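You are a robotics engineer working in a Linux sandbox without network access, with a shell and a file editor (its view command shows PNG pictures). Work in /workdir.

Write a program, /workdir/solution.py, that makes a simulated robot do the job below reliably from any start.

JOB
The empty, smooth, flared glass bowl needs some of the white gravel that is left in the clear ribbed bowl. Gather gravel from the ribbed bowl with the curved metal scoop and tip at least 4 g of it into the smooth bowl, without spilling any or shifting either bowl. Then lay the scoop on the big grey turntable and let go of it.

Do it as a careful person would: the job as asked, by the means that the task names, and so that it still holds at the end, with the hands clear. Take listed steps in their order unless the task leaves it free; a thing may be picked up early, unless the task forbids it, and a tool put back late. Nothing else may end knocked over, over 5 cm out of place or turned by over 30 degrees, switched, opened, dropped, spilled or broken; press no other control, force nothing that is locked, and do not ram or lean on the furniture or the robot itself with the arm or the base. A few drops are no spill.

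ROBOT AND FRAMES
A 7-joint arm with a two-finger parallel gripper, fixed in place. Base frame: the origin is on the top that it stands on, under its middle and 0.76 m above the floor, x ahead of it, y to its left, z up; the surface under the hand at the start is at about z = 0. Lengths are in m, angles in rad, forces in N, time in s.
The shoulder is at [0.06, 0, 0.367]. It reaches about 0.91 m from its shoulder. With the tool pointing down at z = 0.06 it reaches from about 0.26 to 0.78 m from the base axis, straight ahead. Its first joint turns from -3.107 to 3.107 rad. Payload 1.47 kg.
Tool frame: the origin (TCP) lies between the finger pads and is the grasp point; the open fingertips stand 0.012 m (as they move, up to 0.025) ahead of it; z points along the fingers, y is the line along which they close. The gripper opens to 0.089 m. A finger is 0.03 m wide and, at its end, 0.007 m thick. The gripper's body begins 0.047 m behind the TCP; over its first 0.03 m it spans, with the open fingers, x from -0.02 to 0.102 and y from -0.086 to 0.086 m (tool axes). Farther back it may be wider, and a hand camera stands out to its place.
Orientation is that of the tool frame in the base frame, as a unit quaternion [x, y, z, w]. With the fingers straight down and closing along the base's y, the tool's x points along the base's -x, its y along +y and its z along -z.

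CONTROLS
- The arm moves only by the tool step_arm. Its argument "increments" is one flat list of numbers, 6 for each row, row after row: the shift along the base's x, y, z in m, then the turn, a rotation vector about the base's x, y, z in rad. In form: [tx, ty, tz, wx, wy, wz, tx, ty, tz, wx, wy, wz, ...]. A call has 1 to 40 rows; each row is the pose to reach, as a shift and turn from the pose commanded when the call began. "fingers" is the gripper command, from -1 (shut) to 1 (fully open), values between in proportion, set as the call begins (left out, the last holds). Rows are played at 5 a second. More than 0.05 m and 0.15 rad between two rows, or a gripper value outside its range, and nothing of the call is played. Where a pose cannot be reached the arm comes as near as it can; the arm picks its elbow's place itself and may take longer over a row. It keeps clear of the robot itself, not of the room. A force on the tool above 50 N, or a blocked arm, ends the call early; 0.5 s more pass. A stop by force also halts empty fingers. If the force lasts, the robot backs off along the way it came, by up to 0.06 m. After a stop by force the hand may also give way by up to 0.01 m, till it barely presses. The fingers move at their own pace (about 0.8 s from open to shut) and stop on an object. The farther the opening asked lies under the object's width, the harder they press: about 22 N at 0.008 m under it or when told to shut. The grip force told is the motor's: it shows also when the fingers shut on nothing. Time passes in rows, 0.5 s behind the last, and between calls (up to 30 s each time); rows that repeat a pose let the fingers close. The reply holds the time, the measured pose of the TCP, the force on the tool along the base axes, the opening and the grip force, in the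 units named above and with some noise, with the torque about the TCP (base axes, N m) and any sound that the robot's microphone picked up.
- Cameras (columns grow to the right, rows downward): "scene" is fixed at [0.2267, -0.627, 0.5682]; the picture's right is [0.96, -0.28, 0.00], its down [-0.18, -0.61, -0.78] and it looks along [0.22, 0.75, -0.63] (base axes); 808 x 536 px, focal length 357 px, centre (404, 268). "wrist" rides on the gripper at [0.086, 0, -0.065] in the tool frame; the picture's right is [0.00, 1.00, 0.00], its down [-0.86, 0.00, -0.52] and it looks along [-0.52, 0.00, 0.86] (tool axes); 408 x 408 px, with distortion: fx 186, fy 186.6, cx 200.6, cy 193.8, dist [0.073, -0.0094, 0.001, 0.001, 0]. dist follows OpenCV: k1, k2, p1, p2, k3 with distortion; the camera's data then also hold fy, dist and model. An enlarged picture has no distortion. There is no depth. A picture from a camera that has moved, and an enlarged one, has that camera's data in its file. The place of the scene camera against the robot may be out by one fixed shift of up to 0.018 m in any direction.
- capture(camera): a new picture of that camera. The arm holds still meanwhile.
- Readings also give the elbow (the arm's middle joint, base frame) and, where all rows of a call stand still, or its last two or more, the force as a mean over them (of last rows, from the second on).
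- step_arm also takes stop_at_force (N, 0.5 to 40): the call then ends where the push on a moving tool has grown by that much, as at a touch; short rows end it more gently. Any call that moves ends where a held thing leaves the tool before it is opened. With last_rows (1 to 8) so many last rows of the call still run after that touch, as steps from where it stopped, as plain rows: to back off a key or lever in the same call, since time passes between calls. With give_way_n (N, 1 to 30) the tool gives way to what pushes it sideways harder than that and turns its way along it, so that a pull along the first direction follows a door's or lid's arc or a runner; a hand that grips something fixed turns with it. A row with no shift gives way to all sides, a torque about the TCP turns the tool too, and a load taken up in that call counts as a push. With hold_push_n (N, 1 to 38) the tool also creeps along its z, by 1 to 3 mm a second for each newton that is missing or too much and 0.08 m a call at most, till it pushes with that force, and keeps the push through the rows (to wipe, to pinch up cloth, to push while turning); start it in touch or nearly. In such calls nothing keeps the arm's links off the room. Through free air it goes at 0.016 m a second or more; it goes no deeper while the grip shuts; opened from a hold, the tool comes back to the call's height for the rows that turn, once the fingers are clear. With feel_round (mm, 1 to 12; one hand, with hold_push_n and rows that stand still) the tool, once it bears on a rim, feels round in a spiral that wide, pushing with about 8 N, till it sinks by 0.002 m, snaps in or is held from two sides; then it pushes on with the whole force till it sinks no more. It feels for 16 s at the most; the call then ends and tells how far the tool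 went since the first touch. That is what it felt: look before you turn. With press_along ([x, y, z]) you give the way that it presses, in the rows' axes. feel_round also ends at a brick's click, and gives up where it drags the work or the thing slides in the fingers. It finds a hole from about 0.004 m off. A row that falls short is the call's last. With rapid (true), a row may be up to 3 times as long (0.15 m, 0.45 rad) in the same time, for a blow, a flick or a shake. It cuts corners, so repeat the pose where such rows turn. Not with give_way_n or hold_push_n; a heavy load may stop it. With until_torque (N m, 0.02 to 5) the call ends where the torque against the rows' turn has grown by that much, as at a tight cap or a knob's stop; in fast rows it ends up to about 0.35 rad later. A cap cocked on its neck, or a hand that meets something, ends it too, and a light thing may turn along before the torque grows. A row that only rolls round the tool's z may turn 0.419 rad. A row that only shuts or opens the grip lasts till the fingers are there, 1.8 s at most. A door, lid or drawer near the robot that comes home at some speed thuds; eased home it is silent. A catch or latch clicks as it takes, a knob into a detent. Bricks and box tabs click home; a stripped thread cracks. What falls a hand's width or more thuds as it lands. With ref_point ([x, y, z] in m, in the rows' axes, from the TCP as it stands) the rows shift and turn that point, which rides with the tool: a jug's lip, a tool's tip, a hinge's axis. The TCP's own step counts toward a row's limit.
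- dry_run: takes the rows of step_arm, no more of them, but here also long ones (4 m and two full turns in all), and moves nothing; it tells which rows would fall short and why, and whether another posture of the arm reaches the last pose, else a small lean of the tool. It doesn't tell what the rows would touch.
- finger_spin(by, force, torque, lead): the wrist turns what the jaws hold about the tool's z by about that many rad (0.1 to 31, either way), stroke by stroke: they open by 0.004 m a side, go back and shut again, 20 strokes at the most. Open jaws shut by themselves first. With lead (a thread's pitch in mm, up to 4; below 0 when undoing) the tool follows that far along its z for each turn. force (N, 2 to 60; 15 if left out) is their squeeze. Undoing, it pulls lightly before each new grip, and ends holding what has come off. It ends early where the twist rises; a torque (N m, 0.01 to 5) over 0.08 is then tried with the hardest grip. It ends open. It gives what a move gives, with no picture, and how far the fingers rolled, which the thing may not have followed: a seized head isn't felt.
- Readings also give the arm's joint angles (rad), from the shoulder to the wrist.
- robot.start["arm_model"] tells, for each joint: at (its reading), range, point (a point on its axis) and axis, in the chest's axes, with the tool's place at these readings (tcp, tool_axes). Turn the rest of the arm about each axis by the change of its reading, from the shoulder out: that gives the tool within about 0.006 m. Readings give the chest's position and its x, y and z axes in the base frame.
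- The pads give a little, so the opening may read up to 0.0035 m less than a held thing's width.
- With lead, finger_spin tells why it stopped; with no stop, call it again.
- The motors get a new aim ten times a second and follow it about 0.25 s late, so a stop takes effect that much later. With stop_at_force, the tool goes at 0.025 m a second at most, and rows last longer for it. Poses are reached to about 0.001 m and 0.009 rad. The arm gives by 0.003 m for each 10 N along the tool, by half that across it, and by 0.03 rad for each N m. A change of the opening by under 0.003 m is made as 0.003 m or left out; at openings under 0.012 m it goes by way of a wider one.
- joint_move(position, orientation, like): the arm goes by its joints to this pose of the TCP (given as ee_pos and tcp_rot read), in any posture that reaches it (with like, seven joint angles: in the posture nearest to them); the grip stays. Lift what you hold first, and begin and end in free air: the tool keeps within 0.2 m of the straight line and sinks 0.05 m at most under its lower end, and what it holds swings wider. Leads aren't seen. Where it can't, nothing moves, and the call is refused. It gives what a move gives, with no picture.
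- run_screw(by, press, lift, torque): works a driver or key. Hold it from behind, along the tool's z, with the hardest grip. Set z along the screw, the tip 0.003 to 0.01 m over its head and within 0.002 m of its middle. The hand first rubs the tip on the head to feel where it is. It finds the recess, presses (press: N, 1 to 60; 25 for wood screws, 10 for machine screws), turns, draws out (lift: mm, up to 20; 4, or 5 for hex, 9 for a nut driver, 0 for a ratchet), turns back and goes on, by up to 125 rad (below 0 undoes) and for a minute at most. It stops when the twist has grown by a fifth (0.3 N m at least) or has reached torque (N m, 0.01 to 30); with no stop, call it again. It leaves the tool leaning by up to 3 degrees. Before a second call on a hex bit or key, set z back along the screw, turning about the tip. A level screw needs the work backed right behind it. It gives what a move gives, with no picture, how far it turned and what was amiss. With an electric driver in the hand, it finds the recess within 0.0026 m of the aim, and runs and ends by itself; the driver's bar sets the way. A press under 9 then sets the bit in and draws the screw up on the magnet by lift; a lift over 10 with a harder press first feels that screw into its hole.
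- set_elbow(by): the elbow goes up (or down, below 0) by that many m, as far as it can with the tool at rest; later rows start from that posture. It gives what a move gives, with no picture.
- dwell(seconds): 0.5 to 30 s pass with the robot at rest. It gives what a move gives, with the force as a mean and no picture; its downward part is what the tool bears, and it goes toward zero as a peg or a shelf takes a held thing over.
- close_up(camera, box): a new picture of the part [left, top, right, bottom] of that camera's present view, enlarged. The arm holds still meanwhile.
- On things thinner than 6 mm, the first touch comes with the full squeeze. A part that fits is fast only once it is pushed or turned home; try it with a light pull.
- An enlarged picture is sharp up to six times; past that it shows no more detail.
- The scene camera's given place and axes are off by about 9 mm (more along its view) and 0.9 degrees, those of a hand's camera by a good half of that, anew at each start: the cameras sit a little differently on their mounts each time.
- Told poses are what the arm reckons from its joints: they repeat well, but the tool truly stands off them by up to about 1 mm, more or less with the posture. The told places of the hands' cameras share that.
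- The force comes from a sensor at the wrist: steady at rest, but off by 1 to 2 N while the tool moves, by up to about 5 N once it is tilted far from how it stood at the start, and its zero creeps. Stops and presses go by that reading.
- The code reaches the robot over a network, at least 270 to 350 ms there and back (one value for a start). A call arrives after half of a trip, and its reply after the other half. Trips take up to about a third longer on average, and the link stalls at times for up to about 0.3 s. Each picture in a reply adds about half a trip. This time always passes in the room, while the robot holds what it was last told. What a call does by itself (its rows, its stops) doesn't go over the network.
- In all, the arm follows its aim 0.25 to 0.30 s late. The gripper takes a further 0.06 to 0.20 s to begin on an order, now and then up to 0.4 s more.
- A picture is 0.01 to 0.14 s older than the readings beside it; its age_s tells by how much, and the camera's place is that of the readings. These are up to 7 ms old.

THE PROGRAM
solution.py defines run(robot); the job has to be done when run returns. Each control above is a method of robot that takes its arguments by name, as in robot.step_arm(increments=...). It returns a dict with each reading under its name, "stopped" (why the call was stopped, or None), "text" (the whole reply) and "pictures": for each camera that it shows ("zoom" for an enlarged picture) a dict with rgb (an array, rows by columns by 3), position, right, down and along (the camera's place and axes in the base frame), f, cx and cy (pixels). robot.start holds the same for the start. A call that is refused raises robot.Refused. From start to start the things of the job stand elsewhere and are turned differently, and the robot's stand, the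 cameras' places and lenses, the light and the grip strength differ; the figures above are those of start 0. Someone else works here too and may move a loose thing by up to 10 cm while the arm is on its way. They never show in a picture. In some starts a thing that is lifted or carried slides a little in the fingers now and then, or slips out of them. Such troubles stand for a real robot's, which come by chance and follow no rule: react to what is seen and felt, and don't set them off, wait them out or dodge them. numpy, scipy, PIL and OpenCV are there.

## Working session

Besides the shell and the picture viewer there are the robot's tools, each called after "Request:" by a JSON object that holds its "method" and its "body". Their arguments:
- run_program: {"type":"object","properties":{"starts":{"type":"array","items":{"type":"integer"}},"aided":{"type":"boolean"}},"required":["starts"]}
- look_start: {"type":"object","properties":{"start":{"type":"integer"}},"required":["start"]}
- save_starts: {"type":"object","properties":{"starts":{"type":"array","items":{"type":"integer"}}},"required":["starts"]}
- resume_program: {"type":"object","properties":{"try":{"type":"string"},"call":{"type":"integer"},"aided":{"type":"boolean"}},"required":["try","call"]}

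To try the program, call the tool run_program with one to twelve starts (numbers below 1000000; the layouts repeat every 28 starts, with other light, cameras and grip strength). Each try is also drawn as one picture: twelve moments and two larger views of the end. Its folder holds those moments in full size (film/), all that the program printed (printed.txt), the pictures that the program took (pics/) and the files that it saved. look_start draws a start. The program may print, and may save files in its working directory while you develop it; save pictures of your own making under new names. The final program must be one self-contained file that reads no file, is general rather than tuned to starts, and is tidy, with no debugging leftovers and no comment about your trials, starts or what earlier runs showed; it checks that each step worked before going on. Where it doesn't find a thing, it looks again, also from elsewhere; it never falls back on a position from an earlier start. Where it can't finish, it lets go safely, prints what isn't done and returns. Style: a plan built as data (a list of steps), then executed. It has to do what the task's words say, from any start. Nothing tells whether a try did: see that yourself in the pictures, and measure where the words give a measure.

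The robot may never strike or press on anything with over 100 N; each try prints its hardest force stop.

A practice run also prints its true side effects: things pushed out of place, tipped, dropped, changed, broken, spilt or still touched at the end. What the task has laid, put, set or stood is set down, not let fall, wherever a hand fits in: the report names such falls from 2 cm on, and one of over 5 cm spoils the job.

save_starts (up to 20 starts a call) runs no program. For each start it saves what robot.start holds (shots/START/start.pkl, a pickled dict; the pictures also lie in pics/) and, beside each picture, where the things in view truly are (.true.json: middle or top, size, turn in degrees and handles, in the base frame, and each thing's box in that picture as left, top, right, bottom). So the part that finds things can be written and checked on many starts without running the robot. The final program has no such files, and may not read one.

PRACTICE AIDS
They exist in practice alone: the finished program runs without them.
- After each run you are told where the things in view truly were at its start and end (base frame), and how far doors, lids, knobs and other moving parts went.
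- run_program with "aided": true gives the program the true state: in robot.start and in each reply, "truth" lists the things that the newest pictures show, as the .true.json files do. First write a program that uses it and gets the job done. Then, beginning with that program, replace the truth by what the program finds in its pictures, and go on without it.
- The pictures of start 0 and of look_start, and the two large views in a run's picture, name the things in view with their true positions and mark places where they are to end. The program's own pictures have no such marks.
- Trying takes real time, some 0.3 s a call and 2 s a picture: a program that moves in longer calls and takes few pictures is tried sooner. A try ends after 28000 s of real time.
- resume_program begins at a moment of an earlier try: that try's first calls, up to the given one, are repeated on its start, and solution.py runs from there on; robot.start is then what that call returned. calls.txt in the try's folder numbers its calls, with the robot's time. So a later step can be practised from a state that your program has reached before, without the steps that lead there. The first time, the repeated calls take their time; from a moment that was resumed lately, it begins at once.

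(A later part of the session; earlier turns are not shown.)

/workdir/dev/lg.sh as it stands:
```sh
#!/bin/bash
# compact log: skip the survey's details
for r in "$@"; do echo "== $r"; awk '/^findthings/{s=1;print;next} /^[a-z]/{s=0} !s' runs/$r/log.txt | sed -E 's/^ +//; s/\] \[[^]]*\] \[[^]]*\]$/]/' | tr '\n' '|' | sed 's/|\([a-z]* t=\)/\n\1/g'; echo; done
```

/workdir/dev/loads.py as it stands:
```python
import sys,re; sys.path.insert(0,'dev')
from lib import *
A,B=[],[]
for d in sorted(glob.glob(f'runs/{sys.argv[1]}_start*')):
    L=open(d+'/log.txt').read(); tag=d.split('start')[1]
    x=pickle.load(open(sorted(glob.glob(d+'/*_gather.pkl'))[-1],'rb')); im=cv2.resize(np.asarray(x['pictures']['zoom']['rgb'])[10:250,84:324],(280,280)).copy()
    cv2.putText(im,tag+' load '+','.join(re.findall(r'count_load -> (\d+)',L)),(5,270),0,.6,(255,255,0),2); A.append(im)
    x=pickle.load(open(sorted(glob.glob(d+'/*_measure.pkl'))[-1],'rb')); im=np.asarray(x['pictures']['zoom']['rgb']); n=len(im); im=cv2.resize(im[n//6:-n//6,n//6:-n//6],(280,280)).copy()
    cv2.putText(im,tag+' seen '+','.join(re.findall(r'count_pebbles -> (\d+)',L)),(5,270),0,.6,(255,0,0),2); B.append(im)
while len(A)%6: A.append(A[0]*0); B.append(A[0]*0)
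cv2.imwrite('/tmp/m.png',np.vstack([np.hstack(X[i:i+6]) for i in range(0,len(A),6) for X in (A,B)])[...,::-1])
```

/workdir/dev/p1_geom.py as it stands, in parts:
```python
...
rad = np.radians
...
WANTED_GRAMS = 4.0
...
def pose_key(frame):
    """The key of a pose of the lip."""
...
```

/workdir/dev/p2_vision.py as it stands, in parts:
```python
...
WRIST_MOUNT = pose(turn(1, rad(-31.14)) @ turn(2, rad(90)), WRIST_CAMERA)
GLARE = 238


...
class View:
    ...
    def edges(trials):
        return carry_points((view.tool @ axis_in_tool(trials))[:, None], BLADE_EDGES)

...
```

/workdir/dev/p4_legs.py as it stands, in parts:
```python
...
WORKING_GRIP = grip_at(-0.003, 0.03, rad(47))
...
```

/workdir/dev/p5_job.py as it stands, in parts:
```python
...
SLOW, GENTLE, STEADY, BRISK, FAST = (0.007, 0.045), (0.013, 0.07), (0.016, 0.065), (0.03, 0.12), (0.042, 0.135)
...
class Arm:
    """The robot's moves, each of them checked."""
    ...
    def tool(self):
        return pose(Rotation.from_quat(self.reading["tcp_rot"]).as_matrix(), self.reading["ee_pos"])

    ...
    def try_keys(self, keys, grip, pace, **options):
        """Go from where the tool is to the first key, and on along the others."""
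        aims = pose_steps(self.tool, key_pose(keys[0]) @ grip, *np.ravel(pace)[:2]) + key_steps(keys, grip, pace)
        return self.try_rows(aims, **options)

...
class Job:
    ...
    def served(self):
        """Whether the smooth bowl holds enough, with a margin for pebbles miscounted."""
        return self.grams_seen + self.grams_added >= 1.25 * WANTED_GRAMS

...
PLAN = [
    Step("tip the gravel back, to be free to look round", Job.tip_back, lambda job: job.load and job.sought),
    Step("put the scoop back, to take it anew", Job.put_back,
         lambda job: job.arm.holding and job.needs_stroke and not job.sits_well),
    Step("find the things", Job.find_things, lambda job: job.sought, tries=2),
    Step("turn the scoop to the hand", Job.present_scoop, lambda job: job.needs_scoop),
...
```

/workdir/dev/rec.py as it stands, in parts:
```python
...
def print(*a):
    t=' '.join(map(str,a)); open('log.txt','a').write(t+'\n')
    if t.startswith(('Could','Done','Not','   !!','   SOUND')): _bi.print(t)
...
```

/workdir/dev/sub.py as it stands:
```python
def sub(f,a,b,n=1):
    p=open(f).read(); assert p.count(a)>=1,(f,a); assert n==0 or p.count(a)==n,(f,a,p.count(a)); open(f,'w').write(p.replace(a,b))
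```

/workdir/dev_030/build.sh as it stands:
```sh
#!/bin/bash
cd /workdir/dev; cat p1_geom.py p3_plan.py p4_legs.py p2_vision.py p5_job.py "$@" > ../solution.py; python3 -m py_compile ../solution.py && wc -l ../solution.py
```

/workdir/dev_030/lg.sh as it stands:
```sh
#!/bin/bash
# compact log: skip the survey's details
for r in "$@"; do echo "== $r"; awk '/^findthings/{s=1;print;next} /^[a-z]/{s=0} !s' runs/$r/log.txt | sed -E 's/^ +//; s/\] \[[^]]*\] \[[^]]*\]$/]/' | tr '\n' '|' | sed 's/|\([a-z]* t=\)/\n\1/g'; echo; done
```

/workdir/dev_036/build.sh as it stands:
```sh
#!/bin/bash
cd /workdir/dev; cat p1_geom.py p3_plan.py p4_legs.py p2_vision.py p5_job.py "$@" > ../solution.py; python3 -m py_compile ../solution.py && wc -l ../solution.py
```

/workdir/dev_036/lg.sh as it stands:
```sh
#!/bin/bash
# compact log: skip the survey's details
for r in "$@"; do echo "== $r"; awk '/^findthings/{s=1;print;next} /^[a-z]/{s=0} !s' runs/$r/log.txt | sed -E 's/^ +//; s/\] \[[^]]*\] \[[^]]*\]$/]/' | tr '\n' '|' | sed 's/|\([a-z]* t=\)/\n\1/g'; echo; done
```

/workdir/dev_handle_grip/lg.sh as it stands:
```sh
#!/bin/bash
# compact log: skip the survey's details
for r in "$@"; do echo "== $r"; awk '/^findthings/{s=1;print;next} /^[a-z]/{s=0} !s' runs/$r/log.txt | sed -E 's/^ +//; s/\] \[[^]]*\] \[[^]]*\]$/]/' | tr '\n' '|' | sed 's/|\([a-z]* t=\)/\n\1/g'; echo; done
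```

```bash
cd /workdir; python3 dev/loads.py 051; bash dev/lg.sh 051_start463 051_start454 | cut -c1-380
```

```text
== 051_start463
findthings t=0.0
presentscoop t=24.3
takescoop t=24.3|route ease 1.12 [[114.0, -0.0, 9.0], [144.0, -4.0, 0.0], [144.0, 57.0, -40.0]]|#9 scoop r0.13 [[ 0.486  0.056  1.987 -0.163] a0.88 v0.93] [[ 0.463  0.002  4.99  -0.235] a0.56 v0.56] [[ 0.442 -0.027  0.435  0.152] a0.54 v0.47]|#10 scoop r0.13 [[ 0.485  0.055  1.999 -0.172] a0.90 v0.85] [[ 0.475  0.005  5.145 -0.004] a0.71 v0.49] [[0.557 0.031 1.787 0.263] a0.59 
bringscoop t=48.7|route ease 0.95 [[143.0, -4.0, 0.0], [143.0, 57.0, -40.0], [83.0, -18.0, 0.0], [79.0, 20.0, -35.0]]|#12 slide [-3.9 -0.4 -1.7 -1.   0. ] a0.76 gap 0.0745|#12 ribbed r0.13 [[0.172 0.324] a0.83 v0.72 gnan] [[0.2   0.346] a0.38 v0.40 gnan] [[0.255 0.328] a0.27 v0.28 gnan]
gather t=52.6|route ease 0.92 [[143.0, -4.0, 0.0], [143.0, 57.0, -40.0], [83.0, -18.0, 0.0], [79.0, 20.0, -35.0]]|#13 slide [-4.9 -0.8  0.4 -0.1 -0.9] a0.82 gap 0.0745|count_load -> 4
tip t=68.0|route ease 1.00 [[84.0, -18.0, 0.0], [79.0, 20.0, -35.0]]|#14 slide [-3.6 -0.7  1.2 -0.5 -2.3] a0.77 gap 0.0745|#14 smooth r0.13 [[0.46  0.291] a0.64 v0.27] [[0.369 0.386] a0.46 v0.49] [[0.514 0.379] a0.33 v0.31]|#15 slide [-4.1 -0.1  4.1 -0.1  5. ] a0.86 gap 0.0745|count_load -> 0
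measure t=83.0|#16 slide [-4.5 -0.2  1.2 -1.6 -0.2] a0.85 gap 0.0745|#16 smooth r0.13 [[0.46 0.29] a0.97 v0.51] [[0.499 0.404] a0.57 v0.31] [[0.578 0.259] a0.18 v0.32]|count_pebbles -> 6
layscoop t=87.9|route ease 1.00 [[-0.0, 0.0, 0.0]]|#18 slide [-4.8 -0.2  0.8 -1.2 -0. ] a0.88 gap 0.0745|#18 turnta r0.13 [[0.794 0.278] a0.75 v0.37 gnan] [[0.778 0.312] a0.39 v0.21 gnan] [[0.869 0.337] a0.32 v0.45 g0.022]|stop: row 6: the force on the tool changed by [0.5, -0.5, 0.2] z 0.0562 scoopz 0 t 98.6
checkscoop t=102.5|#19 scoop r0.13 [[ 0.797  0.279  0.013 -0.189] a0.79 v1.00] [[ 0.883  0.28   3.113 -0.3  ] a0.59 v1.00]|Done: about 5 g of gravel show in the smooth bowl, and the scoop lies on the turntable.
end t= 104.5|
== 051_start454
findthings t=0.0
presentscoop t=18.1|#9 scoop r0.13 [[ 0.507 -0.46   1.256 -0.207] a0.79 v1.00] [[ 0.56  -0.378  4.28  -0.13 ] a0.54 v0.74] [[ 0.53  -0.373  4.526  0.021] a0.52 v0.78]|#10 scoop r0.13 [[ 0.506 -0.459  1.256 -0.189] a0.77 v1.00] [[ 0.457 -0.481  4.261 -0.093] a0.59 v0.77] [[ 0.555 -0.377  4.35  -0.107] a0.54 v0.76]|close [0] 0.0732
takescoop t=52.5|route ease 1.02 [[32.0, -0.0, 9.0], [107.0, -4.0, 0.0], [107.0, 57.0, -40.0]]|#11 scoop r0.13 [[ 0.507 -0.466  0.56  -0.136] a0.89 v0.94] [[ 0.455 -0.455  3.611 -0.155] a0.63 v0.51] [[ 0.393 -0.529  3.571  0.111] a0.44 v0.26]|#12 scoop r0.13 [[ 0.507 -0.465  0.54  -0.068] a0.87 v0.88] [[ 0.456 -0.459  3.672 -0.097] a0.60 v0.50] [[ 0.49  -0.519  3.746  0.488] a0
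bringscoop t=71.0|route ease 1.00 [[91.0, -4.0, 0.0], [91.0, 57.0, -40.0], [31.0, -18.0, 0.0], [27.0, 20.0, -35.0]]|#14 slide [ 1.9  0.  -3.4  0.4 -2.7] a0.86 gap 0.074|#14 ribbed r0.13 [[0.347 0.039] a0.89 v0.74 gnan] [[0.285 0.026] a0.38 v0.54 gnan] [[ 0.451 -0.008] a0.17 v0.33 g0.003]
gather t=75.8|route ease 1.00 [[91.0, -4.0, 0.0], [91.0, 57.0, -40.0], [31.0, -18.0, 0.0], [26.0, 20.0, -35.0]]|#15 slide [ 0.  -0.5  0.7  0.8 -2.2] a0.83 gap 0.074|count_load -> 7
tip t=90.8|route ease 1.00 [[31.0, -18.0, 0.0], [27.0, 20.0, -35.0]]|#16 slide [ 0.5 -0.2  1.  -0.  -1.4] a0.89 gap 0.074|#16 smooth r0.13 [[ 0.57  -0.156] a0.61 v0.32] [[ 0.582 -0.106] a0.17 v0.22] [[ 0.484 -0.112] a0.16 v0.11]|#17 slide [4.2 0.3 3.6 0.3 5.6] a0.77 gap 0.074|count_load -> 0
layscoop t=105.5|route ease 0.79 [[-15.0, 0.0, 0.0]]|#18 slide [ 3.7 -0.1  0.5  0.4 -2.1] a0.84 gap 0.074|#18 turnta r0.13 [[ 0.758 -0.359] a0.50 v0.27 gnan] [[ 0.774 -0.33 ] a0.22 v0.23 gnan] [[ 0.848 -0.452] a0.19 v0.56 g0.025]|stop: row 6: the force on the tool changed by [0.0, -0.3, -0.3] z 0.0553 scoopz 0 t 114.6
measure t=118.4|#19 smooth r0.13 [[ 0.573 -0.155] a0.94 v1.00] [[ 0.638 -0.165] a0.21 v0.68] [[ 0.616 -0.116] a0.17 v0.55]|count_pebbles -> 9
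checkscoop t=122.4|#21 scoop r0.13 [[ 0.758 -0.361  5.961  0.559] a0.73 v1.00] [[ 0.839 -0.39   2.697  0.284] a0.50 v0.96] [[ 0.847 -0.361  2.73   0.611] a0.47 v1.00]|Done: about 8 g of gravel show in the smooth bowl, and the scoop lies on the turntable.
end t= 128.5|
```

View /tmp/m.png

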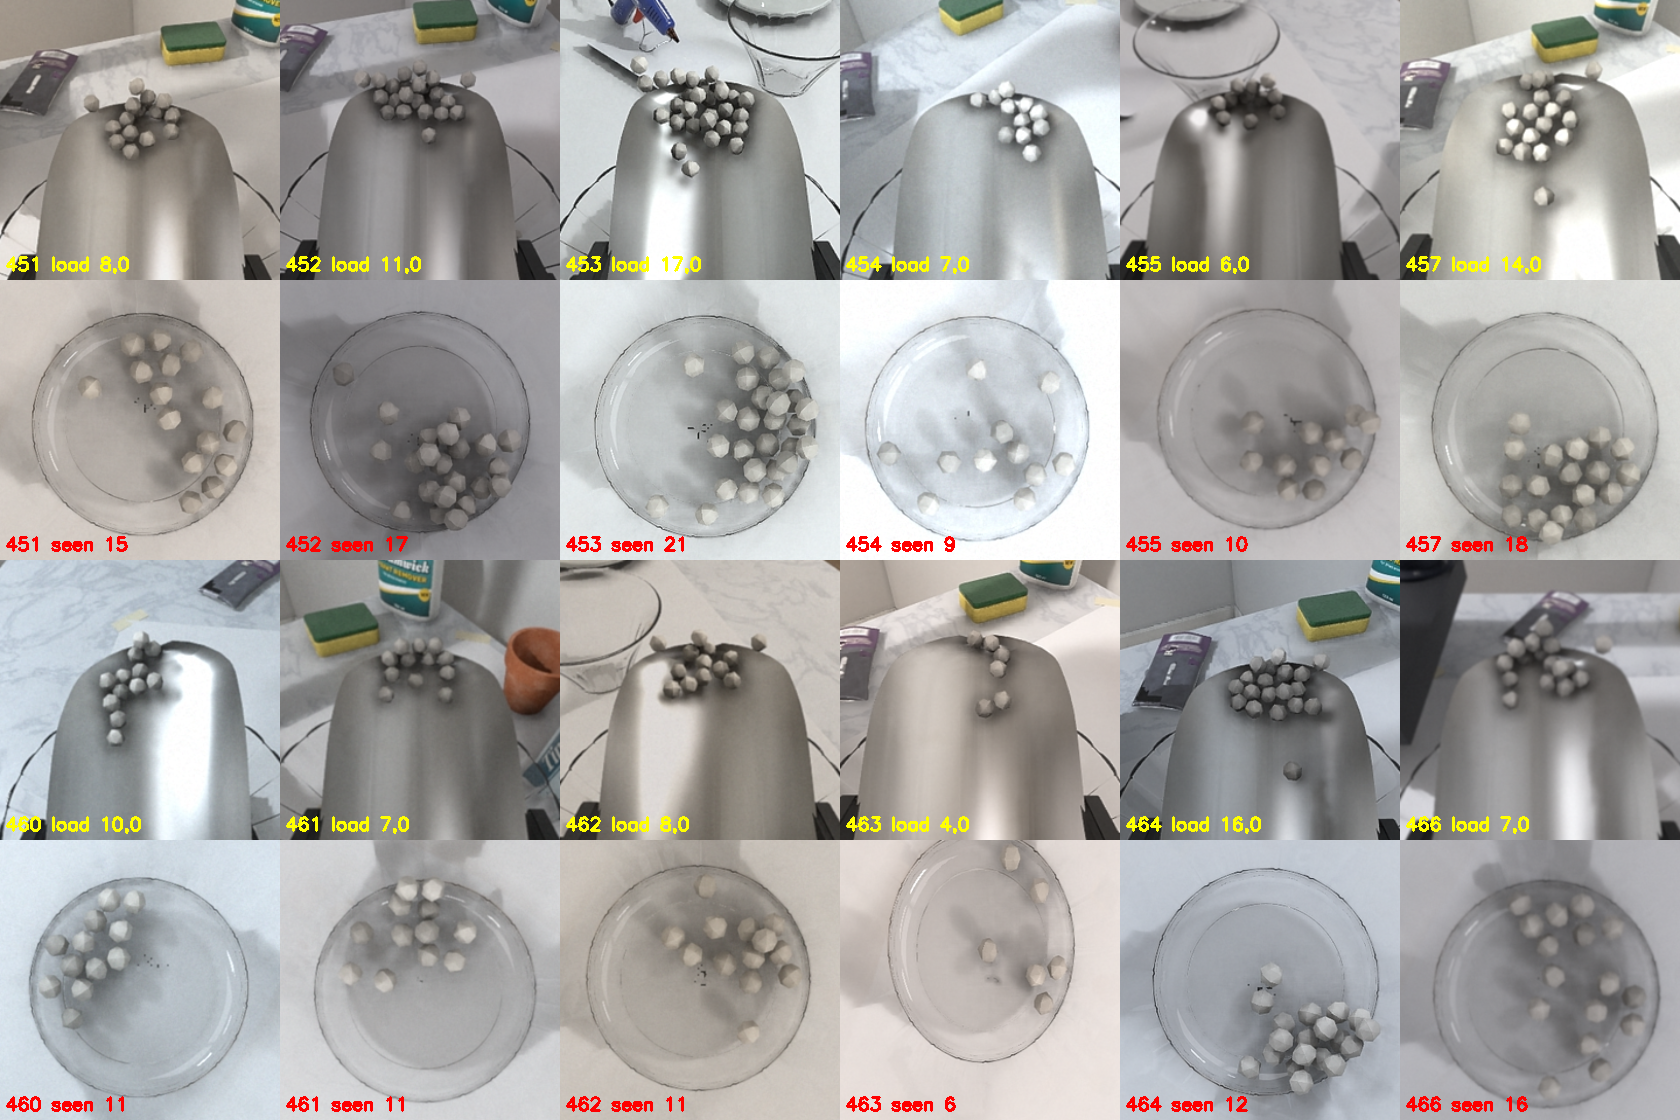

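```bash
cd /workdir; grep -rIl -i "spil" runs/*/*.txt 2>/dev/null | head; ls runs/044_start412 | grep -v pkl; grep -rIh -i -o ".\{60\}spilt.\{100\}" runs/ 2>/dev/null | head; cat shots/0/pics/*.true.json | python3 -c "
import sys; t=sys.stdin.read(); i=t.find('ribbed'); print(t[i-20:i+600])"; grep -n "0.87\|0\.85" dev/*.py | head
```

```text
calls.txt
film
film.png
log.txt
pics
printed.txt
solution.py
3, 263]}, {"name": "ribbed bowl", "centre": [0.325, 0.26, 0.044], "size": [0.216, 0.216, 0.088], "yaw": 5.0, "tilt": 0, "foot_top_z": [0.0, 0.088], "box": [310, 185, 390, 241]}, {"name": "flared bowl", "centre": [0.597, 0.283, 0.047], "size": [0.18, 0.18, 0.094], "yaw": 32.0, "tilt": 0, "foot_top_z": [0.0, 0.094], "box": [409, 172, 470, 218]}, {"name": "turntable", "top": [0.842, 0.278, 0.027], "size": [0.22, 0.22], "yaw": 0.0}, {"name": "sheet of paper", "centre": [0.64, 0.489, 0.003], "corners": [[0.662, 0.613, 0.018], [0.518, 0.452, 0.016], [0.622, 0.361, 0.001], [0.765, 0.523, 0.001]], "top_z": 0.018, "own_co
dev/e1.py:9:        R=toolR(az,lean); al=R@np.array([-0.5168,0,0.8561])
dev/p1_geom.py:45:PEBBLE_GRAMS = 0.85
dev/p2_old.py:52:        shape = 0.15 * shape + 0.85 * (ranked - best).T @ (ranked - best) / len(ranked)
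dev/p2_vision.py:53:        shape = 0.15 * shape + 0.85 * (ranked - best).T @ (ranked - best) / len(ranked)
dev/solution_018.py:36:PEBBLE_GRAMS = 0.85
dev/solution_018.py:562:        shape = 0.15 * shape + 0.85 * (ranked - best).T @ (ranked - best) / len(ranked)
dev/solution_038.py:45:PEBBLE_GRAMS = 0.85
dev/solution_038.py:610:        shape = 0.15 * shape + 0.85 * (ranked - best).T @ (ranked - best) / len(ranked)
dev/solution_043.py:45:PEBBLE_GRAMS = 0.85
dev/solution_043.py:610:        shape = 0.15 * shape + 0.85 * (ranked - best).T @ (ranked - best) / len(ranked)
```

```bash
cd /workdir; sed -n 18,36p runs/051_start463/calls.txt | cut -c1-140; cp solution.py /tmp/solution_rec.py; cat > dev/x_weigh.py <<'E'

def run(robot):
    arm=Arm(robot); k=pose_key(arm.tool@np.linalg.inv(WORKING_GRIP)); print(k)
    a=np.r_[0.36,0.10,0.18,k[3]-rad(70),k[4],0]
    arm.try_keys([k,a,np.r_[a[:2],0.03,a[3],0,0],np.r_[a[:2],0.02,a[3],rad(60),0],np.r_[a[:2],0.025,a[3],rad(85),0],np.r_[a[:2],0.1,a[3],rad(85),0]],WORKING_GRIP,BRISK)
    robot.dwell(seconds=2); robot.capture(camera='wrist'); print(arm.reading['stopped'])
E
cd dev; cat p1_geom.py p3_plan.py p4_legs.py p2_vision.py p5_job.py x_weigh.py > ../solution.py
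```

```text
18 34.3 s capture
19 38.2 s step_arm
20 38.6 s capture
21 42.9 s step_arm
22 45.0 s step_arm
23 45.4 s capture
24 48.7 s step_arm
25 52.6 s step_arm
26 53.0 s capture
27 59.0 s step_arm
28 61.6 s step_arm
29 68.0 s step_arm
30 68.4 s close_up
31 74.4 s step_arm
32 74.8 s capture
33 80.7 s step_arm
34 81.1 s close_up
35 83.0 s step_arm
36 85.1 s joint_move
```

Request:
{"method": "resume_program", "body": {"try": "051_start463", "call": 30}}

```text
start 463: the program ran to its end; ended at 81 s after 3 calls; force stops 0; side effects: spilled 6 ml or g; spilled 6 ml, and the words allow no drop; scoop is still touched; something was spilt; picture: runs/052_start463/film.png
truly, at the start (base frame, m): metal scoop middle [0.485, 0.051, 0.021], turned -66.0 degrees; ribbed bowl middle [0.173, 0.322, 0.044], turned 14.0 degrees; flared bowl middle [0.46, 0.29, 0.047], turned 0.0 degrees; turntable top [0.792, 0.278, 0.027], turned 0.0 degrees
truly, at the end (base frame, m): metal scoop middle [0.361, 0.112, 0.215], turned -118.0 degrees; ribbed bowl middle [0.173, 0.322, 0.044], turned 14.0 degrees; flared bowl middle [0.46, 0.29, 0.047], turned 0.0 degrees; turntable top [0.792, 0.278, 0.027], turned 0.0 degrees
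truly, parts that move: wire stand turns from 0 (shut) to 60 (open) degrees: -0 at the start, -0 to -0 on the way, -0 at the end; turntable plate turns from 0 (shut) to 360 (open) degrees: 0 at the start, 0 to 0 on the way, 0 at the end
[ 0.11773978  0.36102903  0.17701051  2.52155432 -0.28559659  0.00863953]
None
```

```bash
cd /workdir/dev; python3 - <<'E'
from sub import sub
sub('p5_job.py','>= 1.25 * WANTED_GRAMS','>= 1.4 * WANTED_GRAMS')
sub('p2_vision.py','''GLARE = 238
''','''# From this brightness on, a picture is washed out and shows no edges.
GLARE = 238
''')
s=open('p1_geom.py').read()
open('p1_geom.py','w').write('''"""Scoop gravel from the ribbed bowl into the smooth one, then lay the scoop on the turntable.

The hand's camera finds the things by their outlines, and each path is checked on the arm's model before it is run.
The steps are listed in PLAN, at the end; after a failed step, those that are still needed are gone through again.
"""
'''+s)
E
bash build.sh; cd ..; python3 -m pyflakes solution.py 2>&1 | head; python3 - <<'E'
import ast,re
src=open('/workdir/solution.py').read(); t=ast.parse(src)
names=[n.name for n in ast.walk(t) if isinstance(n,(ast.FunctionDef,ast.ClassDef))]+[x.id for n in t.body if isinstance(n,ast.Assign) for tg in n.targets for x in ast.walk(tg) if isinstance(x,ast.Name)]
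print('used once:',[n for n in set(names) if len(re.findall(r'\b'+n+r'\b',src))<2])
print('longest line',max(map(len,src.split('\n'))))
E
grep -n -i -E "open\(|pickle|truth|trial[^s]|start [0-9]|debug|imwrite|sleep|print\(" solution.py; grep -n "#" solution.py | grep -v -- "-----" | cut -c1-170
```

```text
1472 ../solution.py
python3.13: No module named pyflakes
used once: []
longest line 131
1445:            print(f"Could not {step.aim}: {trouble}.")
1459:        print(f"Not done: only about {job.grams_seen:.0f} g of gravel were seen in the smooth bowl.")
1461:        print("Not done: the scoop has not been seen to lie on the turntable.")
1469:            print(f"Done: about {job.grams_seen:.0f} g of gravel show in the smooth bowl, and the scoop lies on the turntable.")
53:# Scoop frame: x from the handle to the lip, z up, origin under the middle of its length.
56:# On a flat top the scoop lies rolled to one side or the other.
161:# Balls (x, y, z, radius) in the tool frame that cover the hand, its camera, the last link and the fingers' knuckles.
170:# The shift and turn between the poses at which a path is checked.
436:# The round handle pivots between flat pads. So the working hold takes the scoop across the back of its blade,
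437:# where it balances, and square to the rim, so that the squeeze doesn't twist it out.
440:# Holds that only serve to turn the scoop on the table, the best first.
454:# How the scoop is carried, as (its lip's height, its tilt). A load slumps back from the raised lip, safe from jolts.
459:# Ways of the edge that cuts through the top of the gravel, as (past the bowl's middle, height, tilt).
463:# A stroke is (cost, its bearing to the left of the scoop, how far it passes on the robot's side of the middle, its cut).
464:# Sideways strokes reach farther.
468:# The way of the edge that the gravel runs over, as (tilt, height).
588:# From this brightness on, a picture is washed out and shows no edges.
761:# Edges of the scoop about its handle's axis: the rim of the blade, and the sides of the handle.
762:# The crosswise edges are cut finer, so that they weigh as much as the lengthwise ones and mere stripes don't agree.
772:# The farther the blade rolls between the fingers, the narrower is their gap: (gaps, rolls).
1057:# A look is (the place looked at, the camera's height, the ways that it may face).
1082:    # What is known
1121:    # Getting about
1166:    # Looking
1225:    # Taking the scoop
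1286:    # Moving the gravel
1358:    # Putting the scoop down
1390:    # When something has gone wrong
```

```bash
cd /workdir/dev; python3 - <<'E'
from sub import sub
sub('p4_legs.py',"A load slumps back from the raised lip, safe from jolts.","The raised lip keeps a load from rolling off.")
E
bash build.sh; cp ../solution.py solution_final1.py
```

```text
1472 ../solution.py
```

Request:
{"method": "run_program", "body": {"starts": [8,10]}}

```text
start 8: the simulator could not run this start; take another

start 10: the simulator could not run this start; take another
```

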